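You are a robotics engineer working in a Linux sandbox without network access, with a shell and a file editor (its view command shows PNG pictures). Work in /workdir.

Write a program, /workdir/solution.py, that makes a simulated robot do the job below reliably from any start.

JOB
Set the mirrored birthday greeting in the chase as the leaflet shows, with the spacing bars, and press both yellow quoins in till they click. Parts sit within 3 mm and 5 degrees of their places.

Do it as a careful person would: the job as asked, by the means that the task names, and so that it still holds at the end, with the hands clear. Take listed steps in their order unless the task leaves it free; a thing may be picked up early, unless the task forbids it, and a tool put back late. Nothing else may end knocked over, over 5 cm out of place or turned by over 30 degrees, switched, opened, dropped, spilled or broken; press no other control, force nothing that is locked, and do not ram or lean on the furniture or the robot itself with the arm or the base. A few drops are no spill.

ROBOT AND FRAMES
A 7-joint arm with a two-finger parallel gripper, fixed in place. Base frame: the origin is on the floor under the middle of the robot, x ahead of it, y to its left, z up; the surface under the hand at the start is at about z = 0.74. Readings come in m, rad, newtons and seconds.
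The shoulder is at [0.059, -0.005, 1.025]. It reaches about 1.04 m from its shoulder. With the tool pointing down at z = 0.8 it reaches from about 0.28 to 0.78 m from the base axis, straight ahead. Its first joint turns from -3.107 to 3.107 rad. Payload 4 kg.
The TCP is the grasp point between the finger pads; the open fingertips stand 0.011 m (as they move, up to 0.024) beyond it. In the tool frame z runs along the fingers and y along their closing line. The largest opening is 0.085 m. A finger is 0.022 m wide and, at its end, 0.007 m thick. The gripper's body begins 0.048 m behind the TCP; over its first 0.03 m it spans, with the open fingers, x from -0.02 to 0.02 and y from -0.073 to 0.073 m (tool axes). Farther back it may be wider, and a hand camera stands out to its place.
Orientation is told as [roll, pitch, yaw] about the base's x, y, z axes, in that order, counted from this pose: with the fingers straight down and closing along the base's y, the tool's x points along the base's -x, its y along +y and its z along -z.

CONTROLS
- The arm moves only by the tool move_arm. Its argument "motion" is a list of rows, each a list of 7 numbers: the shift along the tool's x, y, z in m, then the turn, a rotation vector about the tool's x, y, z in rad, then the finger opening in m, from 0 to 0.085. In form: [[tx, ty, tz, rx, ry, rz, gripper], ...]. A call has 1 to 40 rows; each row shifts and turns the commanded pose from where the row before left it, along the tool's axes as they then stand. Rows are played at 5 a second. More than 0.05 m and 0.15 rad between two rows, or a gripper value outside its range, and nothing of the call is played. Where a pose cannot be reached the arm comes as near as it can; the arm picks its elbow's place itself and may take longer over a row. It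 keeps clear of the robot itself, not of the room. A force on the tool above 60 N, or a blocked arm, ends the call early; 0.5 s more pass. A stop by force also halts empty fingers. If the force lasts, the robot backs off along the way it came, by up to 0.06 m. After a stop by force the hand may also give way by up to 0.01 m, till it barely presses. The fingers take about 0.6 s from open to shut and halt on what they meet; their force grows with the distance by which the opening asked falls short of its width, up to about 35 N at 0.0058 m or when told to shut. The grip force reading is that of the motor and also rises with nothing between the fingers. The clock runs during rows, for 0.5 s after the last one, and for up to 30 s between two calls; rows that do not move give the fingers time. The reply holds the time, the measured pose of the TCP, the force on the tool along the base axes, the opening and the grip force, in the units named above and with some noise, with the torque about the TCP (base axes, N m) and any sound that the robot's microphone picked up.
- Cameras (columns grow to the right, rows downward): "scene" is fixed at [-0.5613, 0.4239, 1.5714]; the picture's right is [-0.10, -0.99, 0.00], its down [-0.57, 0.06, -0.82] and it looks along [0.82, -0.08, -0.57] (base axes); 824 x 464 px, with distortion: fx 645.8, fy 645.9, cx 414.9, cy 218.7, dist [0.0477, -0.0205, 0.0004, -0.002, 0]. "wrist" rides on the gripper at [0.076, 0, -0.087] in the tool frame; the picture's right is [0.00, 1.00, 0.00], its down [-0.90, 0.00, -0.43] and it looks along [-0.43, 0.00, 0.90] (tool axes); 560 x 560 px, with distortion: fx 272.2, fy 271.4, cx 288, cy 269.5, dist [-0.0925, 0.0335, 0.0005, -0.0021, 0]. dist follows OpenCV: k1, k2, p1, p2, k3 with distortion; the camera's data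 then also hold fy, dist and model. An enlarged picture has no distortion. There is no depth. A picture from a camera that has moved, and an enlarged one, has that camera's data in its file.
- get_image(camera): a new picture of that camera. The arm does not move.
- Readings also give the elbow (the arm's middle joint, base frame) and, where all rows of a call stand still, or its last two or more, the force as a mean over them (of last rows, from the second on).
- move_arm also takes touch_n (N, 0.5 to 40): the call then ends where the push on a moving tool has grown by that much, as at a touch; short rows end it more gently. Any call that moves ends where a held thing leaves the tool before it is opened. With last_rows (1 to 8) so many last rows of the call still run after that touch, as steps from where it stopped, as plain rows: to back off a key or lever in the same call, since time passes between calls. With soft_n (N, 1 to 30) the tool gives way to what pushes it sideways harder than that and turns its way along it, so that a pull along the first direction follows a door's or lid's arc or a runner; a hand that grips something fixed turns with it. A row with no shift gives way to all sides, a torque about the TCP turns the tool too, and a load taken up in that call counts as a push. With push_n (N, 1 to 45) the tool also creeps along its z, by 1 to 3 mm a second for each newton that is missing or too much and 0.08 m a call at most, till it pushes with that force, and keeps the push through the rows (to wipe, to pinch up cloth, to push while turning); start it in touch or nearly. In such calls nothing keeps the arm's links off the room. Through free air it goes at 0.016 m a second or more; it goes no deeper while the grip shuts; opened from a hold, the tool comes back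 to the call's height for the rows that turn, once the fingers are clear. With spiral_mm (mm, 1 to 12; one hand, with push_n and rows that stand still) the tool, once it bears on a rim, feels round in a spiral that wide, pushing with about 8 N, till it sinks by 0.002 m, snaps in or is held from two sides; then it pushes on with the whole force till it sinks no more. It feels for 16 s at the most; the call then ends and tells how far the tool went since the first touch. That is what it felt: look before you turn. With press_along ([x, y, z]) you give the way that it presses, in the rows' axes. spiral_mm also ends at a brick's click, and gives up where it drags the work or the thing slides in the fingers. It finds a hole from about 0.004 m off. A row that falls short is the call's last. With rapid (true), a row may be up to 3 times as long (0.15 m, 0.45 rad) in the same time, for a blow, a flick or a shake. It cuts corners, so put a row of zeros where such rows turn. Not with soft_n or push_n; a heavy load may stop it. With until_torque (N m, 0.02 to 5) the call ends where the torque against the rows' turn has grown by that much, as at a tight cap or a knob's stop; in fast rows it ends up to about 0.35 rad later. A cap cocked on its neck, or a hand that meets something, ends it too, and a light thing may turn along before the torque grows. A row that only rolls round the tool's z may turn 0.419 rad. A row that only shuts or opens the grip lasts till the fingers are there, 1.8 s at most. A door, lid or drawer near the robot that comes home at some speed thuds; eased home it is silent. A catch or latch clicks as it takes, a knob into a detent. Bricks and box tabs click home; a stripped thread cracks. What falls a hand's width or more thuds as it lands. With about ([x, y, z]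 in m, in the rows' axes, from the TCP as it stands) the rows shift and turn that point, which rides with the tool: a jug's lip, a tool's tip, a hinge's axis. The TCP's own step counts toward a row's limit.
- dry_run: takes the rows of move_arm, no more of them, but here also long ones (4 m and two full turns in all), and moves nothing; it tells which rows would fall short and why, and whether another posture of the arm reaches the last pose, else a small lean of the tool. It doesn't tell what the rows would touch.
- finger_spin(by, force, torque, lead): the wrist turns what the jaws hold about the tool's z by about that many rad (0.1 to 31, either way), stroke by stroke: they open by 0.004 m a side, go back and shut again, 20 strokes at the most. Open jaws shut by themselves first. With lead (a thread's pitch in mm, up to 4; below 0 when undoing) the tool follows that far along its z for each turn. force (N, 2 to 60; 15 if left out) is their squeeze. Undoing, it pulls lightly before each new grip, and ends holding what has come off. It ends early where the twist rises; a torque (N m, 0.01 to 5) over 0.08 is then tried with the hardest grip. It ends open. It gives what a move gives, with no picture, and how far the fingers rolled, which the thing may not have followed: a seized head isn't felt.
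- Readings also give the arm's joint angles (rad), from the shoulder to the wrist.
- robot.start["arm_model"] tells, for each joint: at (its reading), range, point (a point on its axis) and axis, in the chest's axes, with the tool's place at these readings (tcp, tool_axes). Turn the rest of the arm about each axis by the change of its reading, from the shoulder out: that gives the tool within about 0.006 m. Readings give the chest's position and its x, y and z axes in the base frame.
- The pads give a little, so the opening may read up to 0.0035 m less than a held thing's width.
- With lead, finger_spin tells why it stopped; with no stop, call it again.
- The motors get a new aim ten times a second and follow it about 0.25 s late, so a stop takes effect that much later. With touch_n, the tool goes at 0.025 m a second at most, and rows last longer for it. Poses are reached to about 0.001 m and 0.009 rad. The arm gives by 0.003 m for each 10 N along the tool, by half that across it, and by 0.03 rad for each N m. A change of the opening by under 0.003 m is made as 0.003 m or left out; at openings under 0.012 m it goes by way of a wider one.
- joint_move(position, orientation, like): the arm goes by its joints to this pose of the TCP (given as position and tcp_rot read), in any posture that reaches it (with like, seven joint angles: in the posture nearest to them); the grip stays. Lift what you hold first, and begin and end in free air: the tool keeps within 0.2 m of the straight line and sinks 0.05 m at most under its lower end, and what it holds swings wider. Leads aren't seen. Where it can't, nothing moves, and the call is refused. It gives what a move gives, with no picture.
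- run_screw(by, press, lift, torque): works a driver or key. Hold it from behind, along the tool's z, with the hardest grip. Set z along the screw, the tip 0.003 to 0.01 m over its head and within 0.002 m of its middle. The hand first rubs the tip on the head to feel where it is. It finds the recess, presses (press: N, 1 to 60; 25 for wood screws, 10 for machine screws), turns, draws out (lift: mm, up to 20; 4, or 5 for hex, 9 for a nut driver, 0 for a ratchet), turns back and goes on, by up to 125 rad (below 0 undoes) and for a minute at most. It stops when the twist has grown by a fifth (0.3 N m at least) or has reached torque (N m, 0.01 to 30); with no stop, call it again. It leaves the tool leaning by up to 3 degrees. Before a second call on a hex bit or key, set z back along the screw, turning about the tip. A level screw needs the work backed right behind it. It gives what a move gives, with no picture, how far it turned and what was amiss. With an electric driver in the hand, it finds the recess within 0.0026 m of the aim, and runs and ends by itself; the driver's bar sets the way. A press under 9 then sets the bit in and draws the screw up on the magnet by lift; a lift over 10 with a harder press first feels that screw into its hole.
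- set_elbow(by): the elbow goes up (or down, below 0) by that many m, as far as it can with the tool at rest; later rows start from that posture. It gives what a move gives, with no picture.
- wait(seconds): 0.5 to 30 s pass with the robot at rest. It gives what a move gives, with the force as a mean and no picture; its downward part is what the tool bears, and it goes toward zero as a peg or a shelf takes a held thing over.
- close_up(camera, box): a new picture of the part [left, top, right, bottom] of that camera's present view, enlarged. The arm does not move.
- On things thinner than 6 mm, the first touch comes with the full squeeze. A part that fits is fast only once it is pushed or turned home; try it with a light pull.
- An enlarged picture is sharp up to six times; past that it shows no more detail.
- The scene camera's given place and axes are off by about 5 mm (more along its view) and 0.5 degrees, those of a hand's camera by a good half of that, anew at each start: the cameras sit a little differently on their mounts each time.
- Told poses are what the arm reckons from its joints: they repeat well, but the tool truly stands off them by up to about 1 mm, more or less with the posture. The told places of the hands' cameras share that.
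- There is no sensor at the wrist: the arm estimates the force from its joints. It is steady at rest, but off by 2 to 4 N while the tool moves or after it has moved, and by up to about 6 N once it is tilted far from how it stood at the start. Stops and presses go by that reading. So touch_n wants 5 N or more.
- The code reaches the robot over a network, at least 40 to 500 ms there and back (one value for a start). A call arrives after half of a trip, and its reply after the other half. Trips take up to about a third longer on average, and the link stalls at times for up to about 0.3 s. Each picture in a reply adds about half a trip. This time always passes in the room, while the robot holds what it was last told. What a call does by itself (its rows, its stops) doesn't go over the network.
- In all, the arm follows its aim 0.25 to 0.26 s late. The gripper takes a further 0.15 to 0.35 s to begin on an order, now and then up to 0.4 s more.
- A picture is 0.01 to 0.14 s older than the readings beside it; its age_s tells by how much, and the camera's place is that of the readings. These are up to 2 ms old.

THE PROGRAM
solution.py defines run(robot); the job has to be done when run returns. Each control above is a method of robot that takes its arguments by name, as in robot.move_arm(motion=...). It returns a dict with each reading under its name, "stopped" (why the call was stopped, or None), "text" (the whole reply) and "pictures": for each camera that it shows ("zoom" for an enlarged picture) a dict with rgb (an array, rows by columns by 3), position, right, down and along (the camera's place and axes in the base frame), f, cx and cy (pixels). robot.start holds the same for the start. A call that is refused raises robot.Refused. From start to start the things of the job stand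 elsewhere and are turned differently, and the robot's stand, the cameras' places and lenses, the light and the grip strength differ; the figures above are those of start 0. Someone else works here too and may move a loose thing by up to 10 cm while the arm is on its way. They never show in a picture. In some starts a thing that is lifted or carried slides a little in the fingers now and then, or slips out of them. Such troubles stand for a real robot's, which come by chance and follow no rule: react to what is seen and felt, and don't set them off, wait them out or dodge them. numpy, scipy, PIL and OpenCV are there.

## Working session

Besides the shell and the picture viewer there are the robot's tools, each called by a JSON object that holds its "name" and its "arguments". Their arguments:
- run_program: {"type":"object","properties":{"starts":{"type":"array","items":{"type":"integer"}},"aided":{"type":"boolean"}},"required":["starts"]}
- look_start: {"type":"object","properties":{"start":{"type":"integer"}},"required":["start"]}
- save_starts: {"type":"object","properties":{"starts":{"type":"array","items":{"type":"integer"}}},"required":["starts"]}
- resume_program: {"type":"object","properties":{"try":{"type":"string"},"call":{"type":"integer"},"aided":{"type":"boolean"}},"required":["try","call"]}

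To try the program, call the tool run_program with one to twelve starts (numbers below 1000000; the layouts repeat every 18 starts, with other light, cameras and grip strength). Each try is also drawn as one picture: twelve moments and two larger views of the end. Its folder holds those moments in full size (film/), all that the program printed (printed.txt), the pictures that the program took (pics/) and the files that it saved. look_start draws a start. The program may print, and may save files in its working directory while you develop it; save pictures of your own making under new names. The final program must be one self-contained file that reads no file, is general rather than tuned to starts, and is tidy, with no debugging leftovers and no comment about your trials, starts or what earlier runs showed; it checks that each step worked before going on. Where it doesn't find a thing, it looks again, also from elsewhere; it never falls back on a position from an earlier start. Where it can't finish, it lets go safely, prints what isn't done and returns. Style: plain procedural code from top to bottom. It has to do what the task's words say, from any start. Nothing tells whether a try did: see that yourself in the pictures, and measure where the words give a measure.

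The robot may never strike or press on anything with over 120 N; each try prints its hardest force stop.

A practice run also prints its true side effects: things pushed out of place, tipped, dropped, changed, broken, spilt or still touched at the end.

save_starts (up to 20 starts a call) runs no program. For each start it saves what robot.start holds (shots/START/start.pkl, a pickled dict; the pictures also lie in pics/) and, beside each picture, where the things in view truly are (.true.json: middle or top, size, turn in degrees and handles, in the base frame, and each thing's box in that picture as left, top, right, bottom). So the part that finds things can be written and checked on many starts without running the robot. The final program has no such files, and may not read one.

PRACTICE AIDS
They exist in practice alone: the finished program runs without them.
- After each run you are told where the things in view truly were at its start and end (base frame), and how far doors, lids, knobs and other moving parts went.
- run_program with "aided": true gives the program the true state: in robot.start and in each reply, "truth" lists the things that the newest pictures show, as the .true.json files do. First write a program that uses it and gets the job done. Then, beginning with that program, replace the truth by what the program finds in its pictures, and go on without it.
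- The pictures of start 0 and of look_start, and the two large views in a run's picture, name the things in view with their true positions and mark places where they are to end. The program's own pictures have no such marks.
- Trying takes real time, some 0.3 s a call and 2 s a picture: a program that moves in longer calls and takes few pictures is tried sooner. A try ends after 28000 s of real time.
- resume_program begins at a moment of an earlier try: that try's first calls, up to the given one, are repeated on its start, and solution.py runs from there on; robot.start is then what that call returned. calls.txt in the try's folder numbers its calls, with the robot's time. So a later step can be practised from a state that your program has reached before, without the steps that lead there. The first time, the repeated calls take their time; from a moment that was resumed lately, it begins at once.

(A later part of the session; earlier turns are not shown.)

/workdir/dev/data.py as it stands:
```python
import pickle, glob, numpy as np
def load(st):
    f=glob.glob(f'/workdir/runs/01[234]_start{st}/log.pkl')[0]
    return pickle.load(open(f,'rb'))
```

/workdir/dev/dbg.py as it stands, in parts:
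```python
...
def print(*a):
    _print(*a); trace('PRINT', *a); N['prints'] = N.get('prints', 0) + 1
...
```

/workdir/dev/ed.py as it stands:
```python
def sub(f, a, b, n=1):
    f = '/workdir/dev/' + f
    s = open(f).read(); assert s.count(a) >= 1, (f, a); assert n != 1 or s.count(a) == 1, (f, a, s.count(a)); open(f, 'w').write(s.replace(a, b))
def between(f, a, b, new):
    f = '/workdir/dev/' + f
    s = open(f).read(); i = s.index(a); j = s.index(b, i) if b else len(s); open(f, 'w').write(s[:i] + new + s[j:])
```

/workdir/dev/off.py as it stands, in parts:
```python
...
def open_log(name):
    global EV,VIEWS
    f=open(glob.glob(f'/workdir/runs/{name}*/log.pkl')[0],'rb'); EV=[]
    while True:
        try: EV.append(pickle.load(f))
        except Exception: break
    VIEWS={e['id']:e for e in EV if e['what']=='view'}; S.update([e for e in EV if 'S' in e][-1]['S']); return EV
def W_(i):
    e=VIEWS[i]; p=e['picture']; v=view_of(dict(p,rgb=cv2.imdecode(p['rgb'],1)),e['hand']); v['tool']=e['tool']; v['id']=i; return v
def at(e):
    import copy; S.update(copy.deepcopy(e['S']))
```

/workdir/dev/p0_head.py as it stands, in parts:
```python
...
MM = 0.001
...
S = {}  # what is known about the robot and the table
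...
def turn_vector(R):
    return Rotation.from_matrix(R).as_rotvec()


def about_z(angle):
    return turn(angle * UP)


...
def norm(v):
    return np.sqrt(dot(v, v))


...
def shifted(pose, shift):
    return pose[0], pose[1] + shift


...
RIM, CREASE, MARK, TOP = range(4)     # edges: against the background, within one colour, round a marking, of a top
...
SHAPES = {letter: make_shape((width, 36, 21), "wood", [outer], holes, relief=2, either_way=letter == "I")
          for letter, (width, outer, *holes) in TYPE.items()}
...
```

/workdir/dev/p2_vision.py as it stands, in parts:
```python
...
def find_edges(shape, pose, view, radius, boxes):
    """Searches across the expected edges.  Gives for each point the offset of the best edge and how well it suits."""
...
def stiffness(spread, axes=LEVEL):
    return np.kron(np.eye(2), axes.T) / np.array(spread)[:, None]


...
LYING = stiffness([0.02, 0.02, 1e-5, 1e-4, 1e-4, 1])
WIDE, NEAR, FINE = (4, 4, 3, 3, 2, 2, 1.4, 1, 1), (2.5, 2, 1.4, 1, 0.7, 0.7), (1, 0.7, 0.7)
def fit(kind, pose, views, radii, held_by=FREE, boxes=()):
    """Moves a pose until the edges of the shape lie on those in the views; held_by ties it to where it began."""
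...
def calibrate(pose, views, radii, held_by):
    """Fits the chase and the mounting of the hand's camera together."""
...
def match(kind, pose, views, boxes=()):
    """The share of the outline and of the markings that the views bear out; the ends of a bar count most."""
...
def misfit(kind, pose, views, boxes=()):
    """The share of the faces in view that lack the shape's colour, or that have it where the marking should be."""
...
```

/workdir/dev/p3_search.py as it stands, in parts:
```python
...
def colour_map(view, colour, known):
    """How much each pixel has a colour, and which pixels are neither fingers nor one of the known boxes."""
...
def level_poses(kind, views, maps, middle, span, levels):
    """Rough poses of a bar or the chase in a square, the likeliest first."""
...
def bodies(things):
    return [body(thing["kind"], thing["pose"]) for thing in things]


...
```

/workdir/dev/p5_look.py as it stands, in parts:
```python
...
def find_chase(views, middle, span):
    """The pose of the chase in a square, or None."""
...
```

View /workdir/v/a.png

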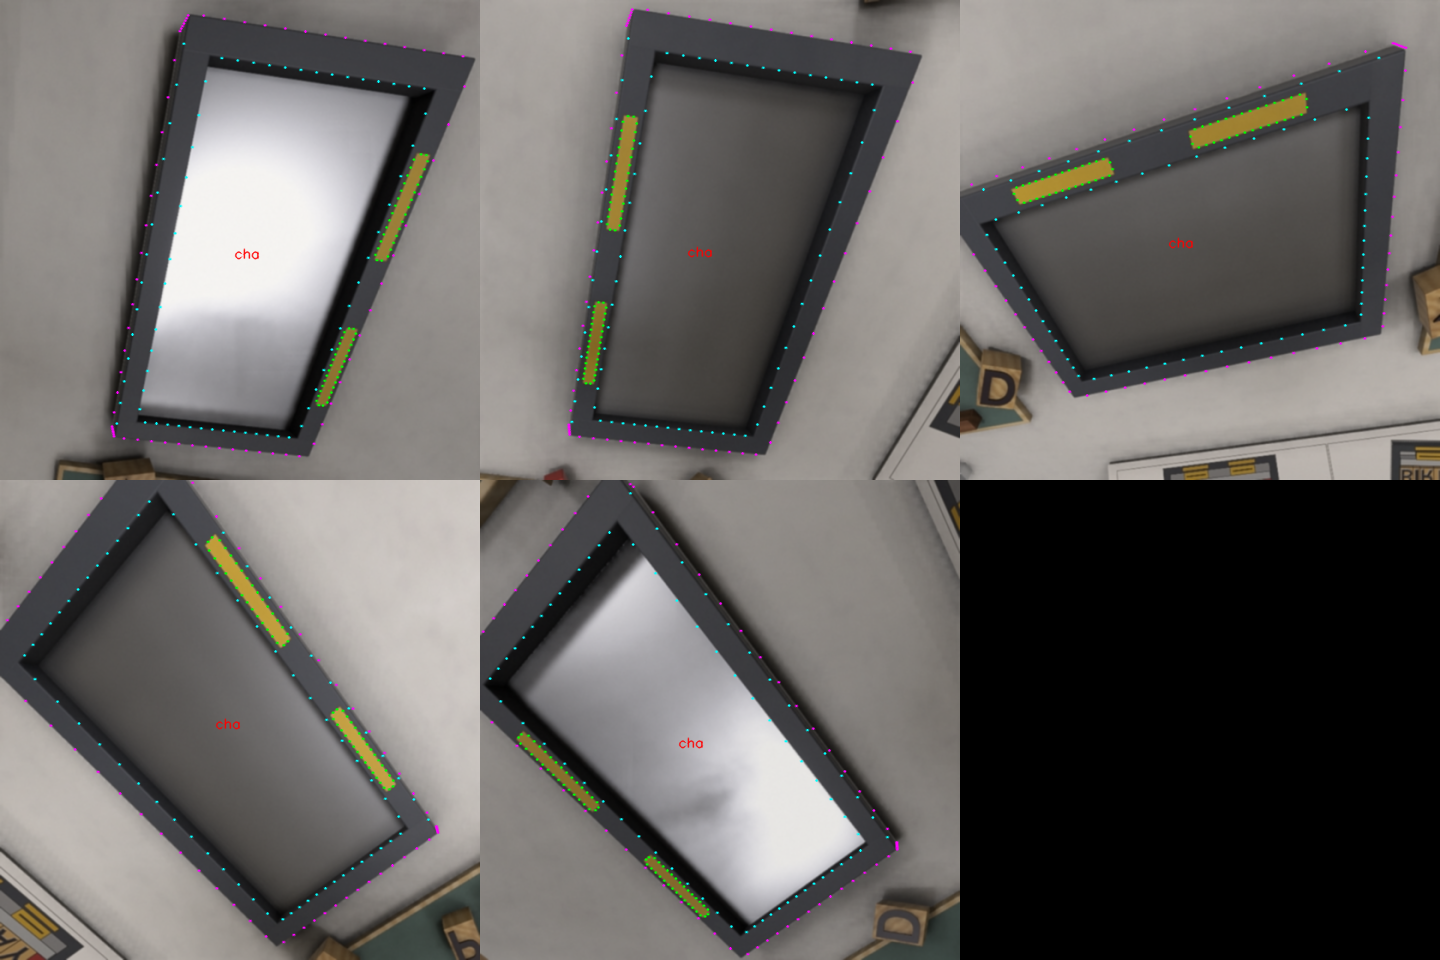

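```bash
cd /workdir/dev && cat > t23.py <<'EOF'
exec(open('/workdir/dev/off.py').read())
open_log(sys.argv[1]); S['mount']=(LEVEL,np.zeros(3)); S['table']=.74
V=[W_(i) for i in range(8)]
mid=np.mean([m[1] for m in S['mats']],axis=0)
maps=[colour_map(v,'grey',[]) for v in V]
for p in level_poses('chase',V,maps,mid,.55,[.74]):
    q=fit('chase',p,V,(8,6,*WIDE),LYING); print(p[1]*1e3,q[1]*1e3,np.degrees(np.arctan2(q[0][1,0],q[0][0,0])),match('chase',q,V), misfit('chase',q,V))
C0=find_chase(V,mid,.55)
for spin in (0,np.pi):
    S['mount']=(LEVEL,np.zeros(3)); V=[W_(i) for i in range(8,13)]
    C=calibrate((C0[0]@about_z(spin),C0[1]),V,(10, 8, 6, 5, 4, 3, 2, 1.4, 1, 1), stiffness([0.02] * 3 + [1e-4, 1e-4, 1])); print(C[1]*1e3,S['mount'][1]*1e3,np.degrees(turn_vector(S['mount'][0])),match('chase',C,V))
EOF
python3 t23.py 028_start65; python3 t23.py 028_start40; awk '/^STEP 1 /,/^STEP 2 /' /workdir/runs/028_start40/trace.txt | cut -c1-200 | head -40
```

```text
[548.34 308.16 750.  ] [549.21 307.26 750.  ] 136.9281138989521 0.24392928314421447 0.04665112560478824
[548.34 308.16 750.  ] [548.32 306.84 750.  ] -43.1464545854299 0.383839735909894 0.04488557814732492
[552.84 249.66 750.  ] [552.48 249.74 750.  ] 47.13424638255343 0.1258315037556219 0.026271854128127093
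[552.84 249.66 750.  ] [551.97 249.95 750.  ] -133.14209646409117 0.13814205970046606 0.026390583823568226
[654.84 387.66 750.  ] [656.07 387.46 750.  ] 137.36728343490194 0.12511151328769085 0.01904758671405917
[654.84 387.66 750.  ] [656.75 387.99 750.  ] -42.75257605487609 0.10528543878662397 0.020110920237256726
[491.34 306.66 750.  ] [490.15 307.07 750.  ] 47.495476545846614 0.14936787774783272 0.02453132040052938
[491.34 306.66 750.  ] [489.69 307.67 750.  ] -132.76615672225398 0.14257367545670027 0.025032011593671383
[458.34 212.16 750.  ] [459.47 212.05 750.  ] 137.08803213284108 0.24477464052472597 0.044543339738965064
[458.34 212.16 750.  ] [458.46 210.93 750.  ] -44.22949530886864 0.06015988040949448 0.046005510565967786
[548.67 300.05 754.02] [-0.48  1.99 -1.08] [-0.3  -0.25 -0.44] 0.24620004946926152
[547.17 305.69 745.28] [-2.18 -0.4  -2.2 ] [-0.35  0.59  0.27] 0.13599313683023306
[613.73 288.03 750.  ] [615.4  289.13 750.  ] 135.41434011973337 0.10608919290634336 0.06758842408628186
[613.73 288.03 750.  ] [615.4  289.11 750.  ] -44.602965350267155 0.09416630011651171 0.06766707315745156
[594.23 307.53 750.  ] [602.52 301.91 750.  ] 135.07264157252865 0.0825117855773111 0.03577509592149238
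[594.23 307.53 750.  ] [596.98 307.31 750.  ] -45.645108083455916 0.07531093192073224 0.03217424886193263
[573.23 328.53 750.  ] [571.31 332.78 750.  ] 135.17598689594502 0.07937542221741709 0.03239577503900196
[573.23 328.53 750.  ] [571.14 333.67 750.  ] -45.41829526306023 0.0750761420778377 0.03170597491207847
[546.23 280.53 750.  ] [546.44 280.14 750.  ] 46.27749765211217 0.10291766804070904 0.03398791638504886
[546.23 280.53 750.  ] [553.45 274.11 750.  ] -133.26567244184946 0.19908844957955413 0.0319274839803827
[699.23  93.03 750.  ] [699.72  93.94 750.  ] 134.28890761603597 0.06717939252053949 0.6751570830505658
[699.23  93.03 750.  ] [701.33  92.88 750.  ] -46.2897848410545 0.0691509204889746 0.6778175778552116
[560.33 274.7  747.44] [-0.33 -3.07 -3.36] [ 0.16  0.18 -0.13] 0.5816732468115816
[560.39 274.66 747.33] [-0.4  -2.83 -3.25] [ 0.21  0.19 -0.12] 0.31535233413356956
STEP 1 call 84 slot 0 * None None cpu 14
       85 move 13 t 214.5 p [386.8 373.4 858.3] F [-0.9, 1.5, -0.2] w 0.0848 j [ 0.03 -1.09]  
       87 move 10 t 218.0 p [425.8 522.6 858.4] F [-2.9, 1.4, -1.3] w 0.0848 j [ 0.04 -1.2 ]  
    revise [31, 32] 0.14 0.2s 21 > 21 *:0.80 at(458.6,434.9,20.2) y165.4 t0
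  examine *:0.80 at(458.6,434.9,20.2) y165.4 t0
  find *:0.80 at(458.6,434.9,20.2) y165.4 t0
  pick *:0.80 at(458.6,434.9,20.2) y165.4 t0 lean 0 w 36 open 54 askew 0 tip [0.  0.  0.5]
       89 move 7 t 221.3 p [459.2 435.1 796.3] F [-4.0, 0.4, 0.4] w 0.054 j [ 0.03 -1.06]  
       90 move 5 touch_n=7 t 223.3 p [458.4 435.4 784.4] F [-1.6, 0.3, 0.4] w 0.054 j [ 0.04 -1.06]  
       91 move 3 t 225.4 p [458.5 434.4 784.7] F [-1.9, 1.2, 1.5] w 0.036 j [ 0.04 -1.06]  
       92 move 5 t 227.4 p [458.5 434.5 824.4] F [-0.4, 0.8, -1.6] w 0.036 j [ 0.04 -1.06]  
  picked True
  take True
       93 move 12 t 230.8 p [77.1 27.8 57.4] F [-0.7, 2.1, 0.1] w 0.036 j [-0.25  0.19]  
    load 33 True shift [-0.68  0.66  1.22] turn [0.01 0.81 0.06]
    chase [-0.18  0.01] 0.00
       95 move 1 t 232.6 p [76.  26.8 57.5] F [-1.9, 2.3, -1.2] w 0.036 j [-0.25  0.19]  
       96 move 14 touch_n=9 t 235.7 p [75.3 26.8 45.5] F [-2.6, 1.9, -0.5] w 0.036 j [-0.24  0.18] stopped in row 11: the force on the tool changed by as much as was ask 
PRINT The star block caught on its way in.
       97 move 4 t 237.4 p [75.4 26.9 75.6] F [-1.9, 1.4, -0.3] w 0.036 j [-0.25  0.2 ]  
       98 move 5 t 239.4 p [74.3 26.1 58.2] F [-2.3, 1.7, 1.3] w 0.036 j [-0.24  0.19]  
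    load 34 True shift [-0.34 -0.22 -0.1 ] turn [ 0.   -0.21 -0.08]
    chase [ 0.15 -0.16] 0.00
       100 move 1 t 241.2 p [74.  26.2 58.3] F [-2.2, 1.8, 1.4] w 0.036 j [-0.24  0.19]  
       101 move 14 touch_n=9 t 244.5 p [73.5 25.9 45.7] F [-2.3, 0.9, -1.4] w 0.036 j [-0.24  0.18] stopped in row 12: the force on the tool changed by as much as was ask 
PRINT The star block caught on its way in.
       102 move 4 t 246.2 p [74.1 26.4 74.9] F [-3.0, 1.1, -1.2] w 0.036 j [-0.26  0.2 ]  
       103 move 5 t 248.2 p [77.3 28.4 58. ] F [-1.4, 1.3, 0.7] w 0.036 j [-0.25  0.2 ]  
    load 35 True shift [0.2  0.35 0.09] turn [ 0.01 -0.06 -0.01]
    chase [-0.17  0.05] 0.00
       105 move 1 t 249.9 p [77.3 28.4 58.2] F [-1.3, 1.2, 0.7] w 0.036 j [-0.25  0.2 ]  
       106 move 14 touch_n=9 t 253.3 p [76.4 27.5 45.4] F [-1.2, 1.3, -1.5] w 0.036 j [-0.24  0.18] stopped in row 12: the force on the tool changed by as much as was ask 
PRINT The star block caught on its way in.
       107 move 4 t 254.9 p [76.9 27.8 75.8] F [-2.1, 1.9, 0.8] w 0.036 j [-0.25  0.2 ]  
       108 move 5 t 257.0 p [72.9 24.  57.9] F [-0.5, 3.0, 0.2] w 0.036 j [-0.24  0.19]  
    load 36 True shift [-0.42  0.09  0.18] turn [ 0.01  0.42 -0.06]
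    chase [ 0.03 -0.13] 0.00
       110 move 1 t 258.7 p [72.4 25.1 57.9] F [-1.6, 1.9, -0.7] w 0.036 j [-0.24  0.19]  
       111 move 14 touch_n=9 t 262.0 p [72.1 25.3 45.2] F [-1.6, 1.1, -0.4] w 0.036 j [-0.23  0.18] stopped in row 11: the force on the tool changed by as much as was ask 
PRINT The star block caught on its way in.
```

```bash
cd /workdir/dev && cat > e7.py <<'EOF'
from ed import *
between('p2_vision.py','def match(','def misfit(','''def match(kind, pose, views, boxes=()):
    """The share of the outline and of the markings that the views bear out; the ends of long things count most."""
    shape, borne, total = SHAPES[kind], 0.0, 2.0
    lengthwise, ends = pose[0][:, np.argmax(shape["half"])], 2 if kind == "chase" else "bar" in kind
    for view in views:
        play = 0.3 * MM + 0.001 * norm(view["pose"][1] - pose[1])
        found = find_edges(shape, pose, view, 1.5 * play, list(boxes))
        if found:
            _, across, offset, merit, sort = found
            weight = np.where(sort == CREASE, 0.3, 1) * (1 + ends * abs(across @ lengthwise))
            borne += weight @ (merit * np.exp(-0.5 * (offset / play) ** 2))
            total += weight.sum()
    return borne / total


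''')
EOF
python3 e7.py; cat > t24.py <<'EOF'
exec(open('/workdir/dev/off.py').read())
for run in sys.argv[1:]:
    open_log(run); R=[e for e in EV if e['what']=='revise' and abs(e['span']-.27)<1e-6 and len(e['ids'])==2]
    T=[];A=[];B=[]
    for e in R[::3]:
        at(e); V=[W_(i) for i in e['ids']]; boxes=bodies(S['things']); C=S['chase']
        T.append(match('chase',C,V,boxes))
        A.append(max(match('chase',fit('chase',shifted(C,C[0]@[d,0,0]),V,WIDE,LYING,boxes),V,boxes) for d in (-.014,.014,.03,-.05)))
        B.append(max(match('chase',fit('chase',shifted(C,C[0]@[0,d,0]),V,WIDE,LYING,boxes),V,boxes) for d in (-.014,.014,.03,-.05)))
    print(run,'true',np.percentile(T,[0,10,50,100]),'x alias',np.percentile(A,[50,100]),'y alias',np.percentile(B,[50,100]))
EOF
python3 t24.py 023_start36 023_start39 023_start43 & python3 t24.py 023_start47 028_start61 028_start54 028_start40; wait
```

```text
023_start36 true [0.92 0.92 0.94 0.96] x alias [0.6  0.65] y alias [0.44 0.45]
023_start39 true [0.89 0.91 0.94 0.95] x alias [0.65 0.67] y alias [0.43 0.45]
023_start43 true [0.91 0.91 0.92 0.93] x alias [0.67 0.69] y alias [0.44 0.45]
023_start47 true [0.89 0.9  0.91 0.93] x alias [0.67 0.69] y alias [0.42 0.44]
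028_start61 true [0.89 0.9  0.92 0.93] x alias [0.66 0.68] y alias [0.42 0.45]
028_start54 true [0.88 0.91 0.93 0.95] x alias [0.64 0.65] y alias [0.43 0.44]
028_start40 true [0.55 0.55 0.55 0.56] x alias [0.92 0.93] y alias [0.27 0.27]
```

```bash
cd /workdir/dev; ls; wc -l p[0-9]_*.py; cat p0_head.py p2_vision.py
```

```text
cal.pkl
data.py
dbg.py
e1.py
e2.py
e3.py
e4.py
e5.py
e6.py
e7.py
ed.py
j.py
j_bars.py
j_collect.py
j_drag.py
j_probe.py
j_stop.py
mk.sh
mont.py
off.py
old
p0_head.py
p2_vision.py
p3_search.py
p4_arm.py
p5_look.py
p6_things.py
p7_grip.py
p8_set.py
p9_run.py
t10.py
t11.py
t12.py
t13.py
t14.py
t15.py
t16.py
t17.py
t18.py
t19.py
t2.py
t20.py
t21.py
t22.py
t23.py
t24.py
t3.py
t4.py
t5.py
t6.py
t7.py
t8.py
t9.py
tr.sh
  269 p0_head.py
  213 p2_vision.py
  280 p3_search.py
  197 p4_arm.py
  104 p5_look.py
  148 p6_things.py
  192 p7_grip.py
  275 p8_set.py
   51 p9_run.py
 1729 total
"""Sets the mirrored greeting "HAPPY BIRTHDAY" in the printer's chase and locks it with the quoins.

Lengths are in metres unless marked MM.  A pose is (R, p): axes as columns and a position, in the base
frame.  A box is (R, centre, half sizes).  The frame of the chase has its origin in the middle of the
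chase, z up and the yellow marks on the -y wall; every part has those same axes when it is in place.
"""
from functools import lru_cache
from itertools import combinations, product, takewhile

import cv2
import numpy as np
from scipy.spatial.transform import Rotation

MM = 0.001
X, Y, UP = LEVEL = np.eye(3)
S = {}  # what is known about the robot and the table


# ---------------------------------------------------------------- geometry

def turn(vector):
    return cv2.Rodrigues(np.asarray(vector, float))[0]


def turn_vector(R):
    return Rotation.from_matrix(R).as_rotvec()


def about_z(angle):
    return turn(angle * UP)


def dot(a, b):
    return np.einsum("...i,...i", a, b)


def norm(v):
    return np.sqrt(dot(v, v))


def unit(v):
    return v / np.maximum(norm(v), 1e-12)[..., None]


def wrap(angle):
    return (angle + np.pi) % (2 * np.pi) - np.pi


def ramp(value, zero, one):
    return np.minimum(np.maximum((value - zero) / (one - zero), 0), 1)


def turn_between(a, b):
    axis = np.cross(a, b)
    return turn(unit(axis) * np.arctan2(norm(axis), a @ b))


def joined(outer, inner):
    return outer[0] @ inner[0], outer[1] + outer[0] @ inner[1]


def inverse(pose):
    return pose[0].T, -pose[1] @ pose[0]


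def shifted(pose, shift):
    return pose[0], pose[1] + shift


def box_between(pose, low, high):
    low, high = np.minimum(low, high), np.maximum(low, high)
    return pose[0], pose[1] + pose[0] @ (low + high) / 2, (high - low) / 2


def stacked(boxes):
    return [np.array(column) for column in zip(*boxes)]


def gaps(boxes, others):
    """Table of the distances between two lists of boxes, by separating axes; below 0 they overlap."""
    (A, a, half_a), (B, b, half_b) = stacked(boxes), stacked(others)
    between = b[None] - a[:, None]
    table = np.maximum(
        (abs(between @ A) - half_a[:, None]).max(-1) - norm(half_b)[None],
        (abs(between.swapaxes(0, 1) @ B) - half_b[:, None]).max(-1).T - norm(half_a)[:, None])
    i, j = np.nonzero(table < 0.03)
    rows_a, rows_b = A[i].swapaxes(1, 2), B[j].swapaxes(1, 2)
    crossed = np.cross(rows_a[:, :, None], rows_b[:, None]).reshape(-1, 9, 3)
    axes = np.concatenate([rows_a, rows_b, unit(crossed + 1e-6 * rows_a[:, :1])], axis=1)
    table[i, j] = (abs(axes @ between[i, j, :, None]) - abs(axes @ A[i]) @ half_a[i, :, None]
                   - abs(axes @ B[j]) @ half_b[j, :, None]).max((1, 2), initial=-1.0)
    return table


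def hidden(points, eye, boxes):
    """Which points lie behind one of the boxes, seen from the eye."""
    R, centre, half = stacked(boxes)
    start = np.einsum("bi,bij->jb", eye - centre, R)[..., None]
    rays = R.transpose(2, 0, 1) @ (points - eye).T + 1e-12
    a, b = (-half.T[..., None] - start) / rays, (half.T[..., None] - start) / rays
    enter, leave = np.minimum(a, b).max(0), np.maximum(a, b).min(0)
    return ((enter < leave) & (leave > 0) & (enter < 1 - 1.5 * MM / norm(points - eye))).any(0)


def corners_of(box):
    return box[1] + np.array(list(product((-1, 1), repeat=3))) * box[2] @ box[0].T


def bottom(box):
    return box[1][2] - abs(box[0][2]) @ box[2]


# ---------------------------------------------------------------- the kit, as the leaflet shows it

def bowl(x, top, bottom, depth):
    t = np.linspace(0, np.pi, 9)
    return list(zip(x - depth * np.sin(t), (top + bottom + (top - bottom) * np.cos(t)) / 2))


def counter(stem, x, top, bottom, depth):
    return [(stem, top), *bowl(x, top, bottom, depth), (stem, bottom)]


def both_halves(half):
    return half + [(-x, y) for x, y in half[::-1]]


def oblong(x0, x1, y0, y1):
    return [(x0, y0), (x1, y0), (x1, y1), (x0, y1)]


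# Width of the block, outline of the raised letter and its holes, in mm.
TYPE = {
    "*": (30, both_halves([(0, 12.8), (3.4, 3.7), (13.1, 3.3), (5.5, -2.8), (8.1, -12.2), (0, -6.8)])),
    "H": (24, both_halves([(5.2, 3), (5.2, 15), (10.25, 15), (10.25, -15), (5.2, -15), (5.2, -2)])),
    "A": (27, both_halves([(3, 15), (11.75, -15), (7, -15), (4.6, -7.4)]), both_halves([(0, 9.8), (3.4, -2.7)])),
    "Y": (26, both_halves([(0, 2.4), (6.1, 15), (11.25, 15), (2.5, -2.6), (2.5, -15)])),
    "T": (20, both_halves([(8.25, 15), (8.25, 10.2), (2.05, 10.2), (2.05, -15)])),
    "I": (12, oblong(-3.25, 3.25, -15, 15)),
    "D": (25, counter(10.75, 1.2, 15, -15, 11.9), counter(5.9, 1.2, 10.2, -10.2, 6.6)),
    "P": (21, [(8.75, -15), *counter(8.75, -0.8, 15, -4.4, 8)[:-1], (4.3, -4.4), (4.3, -15)],
          counter(4.3, -0.8, 10.1, 0.4, 3.5)),
    "R": (23, [(9.75, -15), *counter(9.75, -0.8, 15, -3.8, 7.7)[:8], (-3.9, -2.8), (-9.75, -15), (-4.8, -15),
               (0.3, -3.8), (5.4, -3.8), (5.4, -15)], counter(5.4, -0.8, 10.1, 1, 3.3)),
    "B": (22, [*counter(9.25, -1.2, 15, -1.2, 6.9)[:8], (-4.8, 0.8), *counter(9.25, -1.5, 2.2, -15, 7.75)[3:]],
          counter(4.8, -0.6, 10.4, 2.7, 3.2), counter(4.8, -1.2, -1.7, -10.4, 3.7)),
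}
ROWS = ("*HAPPY*", "BIRTHDAY")
INSIDE = np.array([98.5, 57.6]) * MM  # half the opening of the chase
FLOOR = 6 * MM                        # its floor, over the table
WALL = 20 * MM                        # top of its walls, over the table
MAT = 9 * MM                          # top of the mats, over the table
RIM, CREASE, MARK, TOP = range(4)     # edges: against the background, within one colour, round a marking, of a top
QUARTER_TURNS = [np.round(R) for R in Rotation.create_group("O").as_matrix()]


def edge_points(a, b):
    count = int(np.clip(round(norm(b - a) / (3 * MM)), 1, 14))
    return a + (np.arange(count)[:, None] + 0.7) / (count + 0.4) * (b - a)


def box_edges(half):
    edges = []
    for along in range(3):
        i, j = (along + 1) % 3, (along + 2) % 3
        for a, b in product((LEVEL[i], -LEVEL[i]), (LEVEL[j], -LEVEL[j])):
            ends = (a + b - LEVEL[along]) * half, (a + b + LEVEL[along]) * half
            edges += [(p, LEVEL[along], [2 * half[j] * a, 2 * half[i] * b], a + b, RIM) for p in edge_points(*ends)]
    return edges


def top_edges(polygon, height, sort, outward):
    corners = np.c_[polygon, np.full(len(polygon), height)]
    following = np.roll(corners, -1, axis=0)
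    sense = (-1 if outward else 1) * np.sign(np.cross(corners, following)[:, 2].sum())
    return [(p, unit(b - a), [UP, UP], sense * np.cross(UP, unit(b - a)), sort)
            for a, b in zip(corners, following) if norm(b - a) > MM for p in edge_points(a, b)]


def face_spots(half, faces):
    """Points spread over faces of a box, and the normals there."""
    ticks = [np.linspace(MM - h, h - MM, int(np.clip(h / MM, 4, 18))) for h in half]
    return stacked((spot, side * LEVEL[axis]) for axis, side in faces
                   for spot in product(*ticks[:axis], [side * half[axis]], *ticks[axis + 1:]))


def on_stamp(points):
    return 128 + 5 * points[..., :2] / MM


def make_shape(size, colour, marks=(), holes=(), lines=(), relief=0.0, either_way=False, shiny=False):
    """A box of one colour with markings on its top.  A shiny one shows its top only: its sides mirror the table."""
    half = np.array(size) * MM / 2
    marks, holes, lines = ([np.array(polygon) * MM for polygon in polygons] for polygons in (marks, holes, lines))
    edges = top_edges(oblong(-1, 1, -1, 1) * half[:2], half[2], TOP, True) if shiny else box_edges(half)
    for polygons, sort, outward in ((marks, MARK, False), (holes, MARK, True), (lines, CREASE, False)):
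        edges += [edge for polygon in polygons for edge in top_edges(polygon, half[2], sort, outward)]
    same = [R for R in QUARTER_TURNS if np.allclose(abs(R) @ half, half)
            and (R[2, 2] > 0 or not (marks or shiny)) and (R[0, 0] > 0 or not marks or either_way)]
    turns = [LEVEL]
    for R in [] if shiny or lines else QUARTER_TURNS:
        if not any(np.allclose(R @ twin, other) for twin in same for other in turns):
            turns.append(R)
    stamp = np.zeros((256, 256), np.float32)
    cv2.fillPoly(stamp, [np.int32(16 * on_stamp(polygon)) for polygon in marks + holes], 1, shift=4)
    shape = dict(zip(("points", "along", "faces", "away", "sort"), stacked(edges)))
    shape.update(zip(("spots", "normals"), face_spots(half, [(2, 1)] if shiny else product(range(3), (-1, 1)))))
    return dict(shape, half=half, colour=colour, drawn=marks + holes + lines, relief=relief * MM, same=same,
                turns=turns, stamp=cv2.GaussianBlur(stamp, (0, 0), 2))


SHAPES = {letter: make_shape((width, 36, 21), "wood", [outer], holes, relief=2, either_way=letter == "I")
          for letter, (width, outer, *holes) in TYPE.items()}
SHAPES["brown bar"] = make_shape((179, 12, 14), "brown")
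SHAPES["red bar"] = make_shape((16, 84, 14), "red")
SHAPES["silver bar"] = make_shape((195, 14, 14), "grey", shiny=True)
SHAPES["quoin"] = make_shape((48, 16, 17), "yellow", [oblong(-19, 19, -1.1, 1.1)], either_way=True)
SHAPES["chase"] = make_shape((225, 143.2, 20), "grey", [oblong(20, 72, -68.1, -61.1), oblong(-72, -20, -68.1, -61.1)],
                             lines=[oblong(-98.5, 98.5, -57.6, 57.6)], relief=0.8)
KIT = [*ROWS[0], "brown bar", *ROWS[1], "red bar", "silver bar", "quoin", "quoin"]  # in the order of setting


def name_of(kind):
    return "star block" if kind == "*" else f"letter {kind}" if kind in TYPE else kind


def body(kind, pose, raised=True):
    half = SHAPES[kind]["half"]
    return box_between(pose, -half, half + raised * SHAPES[kind]["relief"] * UP)


def chase_boxes(pose):
    half = SHAPES["chase"]["half"]
    boxes = [box_between(pose, -half, [*half[:2], FLOOR - half[2]])]
    for side in (-1, 1):
        boxes.append(box_between(pose, [side * INSIDE[0], -half[1], -half[2]], half * [side, 1, 1]))
        boxes.append(box_between(pose, [-half[0], side * INSIDE[1], -half[2]], half * [1, side, 1]))
    return boxes


# ---------------------------------------------------------------- the hand

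DOWN = np.diag([-1.0, 1.0, -1.0])  # tool axes at roll = pitch = yaw = 0
CAMERA_AT = np.array([0.076, 0.0, -0.087])
CAMERA_AXES = np.array([[0, -0.903, -0.43], [1, 0, 0], [0, -0.43, 0.903]])  # right, down and along, as columns
OPEN = 0.085
PAD = 7 * MM


def fingertip(opening):
    """How far the fingertips stand beyond the TCP."""
    return np.sqrt(0.0575 ** 2 - (opening / 2 - 0.0057) ** 2) - 0.033


def finger_boxes(pose, opening):
    """The two pads first, then the brackets and links behind them."""
    tip, inner = fingertip(opening), opening / 2
    pieces = ((0.011, 0.0, PAD, 0.0, 0.038), (0.011, PAD, 0.012, 0.006, 0.02), (0.013, PAD, 0.02, 0.02, 0.04),
              (0.02, 0.0, 0.03, 0.04, 0.07))
    return [box_between(pose, [-wide, side * (inner + y0), tip - z1], [wide, side * (inner + y1), tip - z0])
            for wide, y0, y1, z0, z1 in pieces for side in (-1, 1)]


def hand_boxes(pose, opening):
    return finger_boxes(pose, opening) + [
        box_between(pose, [-0.02, -0.073, -0.078], [0.02, 0.073, -0.048]),
        box_between(pose, [-0.042, -0.062, -0.13], [0.042, 0.062, -0.078]),
        box_between(pose, [-0.047, -0.047, -0.35], [0.047, 0.047, -0.13]),
        box_between(pose, [0.04, -0.048, -0.13], [0.102, 0.048, -0.076])]


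# ---------------------------------------------------------------- pictures

STEPS = np.linspace(-1, 1, 21)


def view_of(picture, hand=()):
    """A picture with its camera, and a mask that leaves out the boxes of the fingers."""
    u, _, v = np.linalg.svd(np.array([picture[key] for key in ("right", "down", "along")]).T)
    told = u @ v, np.array(picture["position"], float)
    image = cv2.GaussianBlur(picture["rgb"].astype(np.float32), (0, 0), 0.7)
    view = {"image": image, "told": told, "pose": joined(told, S["mount"]),
            "f": picture["f"], "centre": np.array([picture["cx"], picture["cy"]])}
    view["mask"] = cv2.erode(uncovered(view, hand), np.ones((5, 5)), borderValue=0)
    return view


def uncovered(view, boxes):
    mask = np.ones(view["image"].shape[:2], np.uint8)
    for box in boxes:
        cv2.fillConvexPoly(mask, cv2.convexHull(np.int32(np.clip(project(view, corners_of(box)), -3000, 3000))), 0)
    return mask


def project(view, points):
    R, eye = view["pose"]
    q = (points - eye) @ R
    return q[..., :2] / np.maximum(q[..., 2:], 1e-3) * view["f"] + view["centre"]


def framed(view, pixels):
    return sample(view["mask"], pixels if pixels.ndim == 3 else pixels[None]).reshape(pixels.shape[:-1]) > 0


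def sample(image, pixels):
    return cv2.remap(image, pixels.astype(np.float32), None, cv2.INTER_LINEAR, borderMode=cv2.BORDER_REPLICATE)


def tint(rgb):
    logs = np.log(rgb + 4)
    return logs[..., :2] - logs[..., 1:]


def table_tint(view):
    """The colour cast of a picture: that of its bright, nearly grey surfaces."""
    light, tints = view["image"].mean(-1), tint(view["image"])
    return np.median(tints[(light > np.percentile(light, 55)) & (abs(tints).max(-1) < 0.2)], axis=0)


def likeness(rgb, colour):
    """How much pixels look like one of the colours of the kit, from 0 to 1, whatever their brightness."""
    tints = tint(rgb) - S["white"].astype(np.float32)
    red, yellow = tints[..., 0], tints[..., 1]
    redder_than_wood = red - 0.05 - 0.35 * yellow
    if colour == "wood":
        return ramp(yellow, 0.07, 0.2) * ramp(yellow, 0.65, 0.52) * ramp(abs(redder_than_wood), 0.16, 0.08)
    if colour == "yellow":
        return ramp(yellow, 0.3, 0.55) * ramp(redder_than_wood, 0.0, -0.06)
    if colour == "red":
        return ramp(red - yellow, 0.2, 0.42)
    if colour == "brown":
        return ramp(redder_than_wood, 0.04, 0.11) * ramp(yellow, 0.03, 0.11) * ramp(red - yellow, 0.35, 0.22)
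    if colour == "green":
        return ramp(red, -0.07, -0.13) * ramp(yellow, -0.08, -0.02)
    return ramp(abs(red), 0.14, 0.07) * ramp(abs(yellow + 0.03), 0.18, 0.1)


def outline(shape, pose, view, boxes):
    """The edge points that a view shows, the way across each edge away from the shape's colour, and their sorts."""
    R, centre = pose
    eye = view["pose"][1]
    rays = unit((eye - centre) @ R - shape["points"])
    widths = dot(shape["faces"], rays[:, None])
    across = unit(np.cross(shape["along"], rays))
    across *= np.sign(dot(across, shape["away"]))[:, None]
    on_box = shape["sort"] == RIM
    crease = on_box & (widths.min(-1) > max(MM, 3 * norm(eye - centre) / view["f"]))
    shown = np.where(on_box, crease | (widths[:, 0] * widths[:, 1] < 0), widths[:, 0] > 0.3)
    raised = (shape["sort"] == MARK) & (dot(rays, shape["away"]) > 0)
    points = (shape["points"] + shape["relief"] * raised[:, None] * UP) @ R.T + centre
    shown &= framed(view, project(view, points))
    if boxes and shown.any():
        shown[shown] = ~hidden(points[shown], eye, boxes)
    return points[shown], across[shown] @ R.T, np.where(crease, CREASE, shape["sort"])[shown]


def find_edges(shape, pose, view, radius, boxes):
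    """Searches across the expected edges.  Gives for each point the offset of the best edge and how well it suits."""
    points, across, sort = outline(shape, pose, view, boxes)
    if len(points) < 4:
        return None
    pixel = norm(view["pose"][1] - pose[1]) / view["f"]
    step = max(radius / 7, 0.5 * pixel)
    middle = project(view, points)
    ends = project(view, points + 10 * step * across) - middle
    rgb = sample(view["image"], middle[:, None] + STEPS[:, None] * ends[:, None])
    slope = norm(rgb[:, 3:-1] - rgb[:, 1:-3]) / (rgb.mean((1, 2))[:, None] + 20)
    own = likeness(rgb, shape["colour"])
    own = np.pad(own, ((0, 0), (2, 2)), mode="edge")
    inside, outside = own[:, :-8], own[:, 8:]
    sort_ = sort[:, None]
    suits = inside * np.where(sort_ == MARK, 1 - outside, np.where(sort_ == CREASE, 0.5 * outside, 1 - 0.6 * outside))
    offsets = np.arange(-8, 9) * step
    best = np.argmax((slope * (0.1 + suits) * np.exp(-0.5 * (offsets / radius) ** 2))[:, 1:-1], axis=1) + 1
    rows = np.arange(len(best))
    for _ in range(2):
        best = np.clip(best + np.argmax(slope[rows[:, None], best[:, None] + [-1, 0, 1]], axis=1) - 1, 1, 15)
    a, b, c = (slope[rows, best + k] for k in (-1, 0, 1))
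    offset = offsets[best] + step * np.clip(0.5 * (a - c) / np.minimum(a - 2 * b + c, -1e-6), -1, 1)
    colour = np.where(sort == MARK, suits[rows, best], inside[rows, best])
    return points, across, offset, ramp(b, 0.02, 0.12) * (0.1 + 0.9 * colour), sort


def edge_equations(shape, pose, view, radius, boxes):
    """Weighted equations for a shift and turn of the shape that would bring its edges onto those seen."""
    found = find_edges(shape, pose, view, radius, boxes)
    if found is None:
        return np.zeros((0, 6)), np.zeros(0)
    points, across, offset, merit, sort = found
    weight = np.sqrt(merit * np.where(sort == CREASE, 0.4, 1) / (1 + (3 * offset / radius) ** 2)) / radius
    return np.c_[across, np.cross(points - pose[1], across)] * weight[:, None], offset * weight


def stiffness(spread, axes=LEVEL):
    return np.kron(np.eye(2), axes.T) / np.array(spread)[:, None]


FREE = stiffness([0.02, 0.02, 0.02, 1, 1, 1])
LYING = stiffness([0.02, 0.02, 1e-5, 1e-4, 1e-4, 1])
WIDE, NEAR, FINE = (4, 4, 3, 3, 2, 2, 1.4, 1, 1), (2.5, 2, 1.4, 1, 0.7, 0.7), (1, 0.7, 0.7)


def fit(kind, pose, views, radii, held_by=FREE, boxes=()):
    """Moves a pose until the edges of the shape lie on those in the views; held_by ties it to where it began."""
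    (R, centre), boxes = pose, list(boxes)
    for radius in radii:
        rows = [edge_equations(SHAPES[kind], (R, centre), view, radius * MM, boxes) for view in views]
        back = np.r_[pose[1] - centre, turn_vector(pose[0] @ R.T)]
        A = np.vstack([row[0] for row in rows] + [held_by, 2 * FREE])
        b = np.concatenate([row[1] for row in rows] + [held_by @ back, np.zeros(6)])
        change = np.linalg.solve(A.T @ A, A.T @ b)
        R, centre = turn(change[3:]) @ R, centre + change[:3]
    return R, centre


def calibrate(pose, views, radii, held_by):
    """Fits the chase and the mounting of the hand's camera together."""
    (R, centre), mount = pose, S["mount"]
    for radius in radii:
        A = [np.c_[held_by, np.zeros((6, 6))], np.c_[np.zeros((6, 6)), stiffness([0.004] * 3 + [0.01] * 3)]]
        b = [held_by @ np.r_[pose[1] - centre, turn_vector(pose[0] @ R.T)],
             -A[1][:, 6:] @ np.r_[mount[1], turn_vector(mount[0])]]
        for view in views:
            rows, wanted = edge_equations(SHAPES["chase"], (R, centre), view, radius * MM, [])
            axes, eye = view["pose"]
            about_eye = rows[:, 3:] + np.cross(centre - eye, rows[:, :3])
            A.append(np.c_[rows, -rows[:, :3] @ axes, -about_eye @ axes])
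            b.append(wanted)
        change = np.linalg.lstsq(np.vstack(A), np.concatenate(b), rcond=None)[0]
        R, centre = turn(change[3:6]) @ R, centre + change[:3]
        S["mount"] = mount = joined(mount, (turn(change[9:]), change[6:9]))
        for view in views:
            view["pose"] = joined(view["told"], mount)
    return R, centre


def match(kind, pose, views, boxes=()):
    """The share of the outline and of the markings that the views bear out; the ends of long things count most."""
    shape, borne, total = SHAPES[kind], 0.0, 2.0
    lengthwise, ends = pose[0][:, np.argmax(shape["half"])], 2 if kind == "chase" else "bar" in kind
    for view in views:
        play = 0.3 * MM + 0.001 * norm(view["pose"][1] - pose[1])
        found = find_edges(shape, pose, view, 1.5 * play, list(boxes))
        if found:
            _, across, offset, merit, sort = found
            weight = np.where(sort == CREASE, 0.3, 1) * (1 + ends * abs(across @ lengthwise))
            borne += weight @ (merit * np.exp(-0.5 * (offset / play) ** 2))
            total += weight.sum()
    return borne / total


def misfit(kind, pose, views, boxes=()):
    """The share of the faces in view that lack the shape's colour, or that have it where the marking should be."""
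    shape, (R, centre), wrong, total = SHAPES[kind], pose, 0.0, 1e-9
    for view in views:
        rays = unit((view["pose"][1] - centre) @ R - shape["spots"])
        facing = dot(rays, shape["normals"])
        points = shape["spots"] @ R.T + centre
        pixels = project(view, points)
        shown = (facing > 0.2) & framed(view, pixels)
        if shown.any() and boxes:
            shown[shown] = ~hidden(points[shown], view["pose"][1], boxes)
        if shown.any():
            up_to_relief = np.array([0, 0.5, 1])[:, None, None] * shape["relief"] * rays[shown] / np.maximum(rays[shown, 2:], 0.2)
            marked = sample(shape["stamp"], on_stamp(shape["spots"][shown] + up_to_relief)).max(0) * (shape["normals"][shown, 2] > 0)
            own = ramp(likeness(sample(view["image"], pixels[None, shown]), shape["colour"])[0], 0.1, 0.5)
            weight = facing[shown] * (2 * marked - 1) ** 2
            wrong += weight @ abs(own + marked - 1)
            total += weight.sum()
    return wrong / total


def roughness(kind, pose, views, boxes):
    """The sharpest step in brightness on the top of a long bar near its ends, where it should be smooth."""
    half, steps = SHAPES[kind]["half"], [0.0]
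    for view, end in product(views, (-1, 1)) if half[0] > 0.05 else ():
        points = pose[1] + (half * [end, 0, 1] - end * np.arange(2.5, 22, 0.5)[:, None] * MM * X) @ pose[0].T
        pixels = project(view, points)
        shown = framed(view, pixels) & ~(hidden(points, view["pose"][1], boxes) if boxes else np.False_)
        light = np.log(sample(view["image"], pixels[None])[0].mean(-1) + 10)
        steps.append(np.max(abs(light[4:] - light[:-4]) * shown[4:] * shown[:-4]))
    return max(steps)
```

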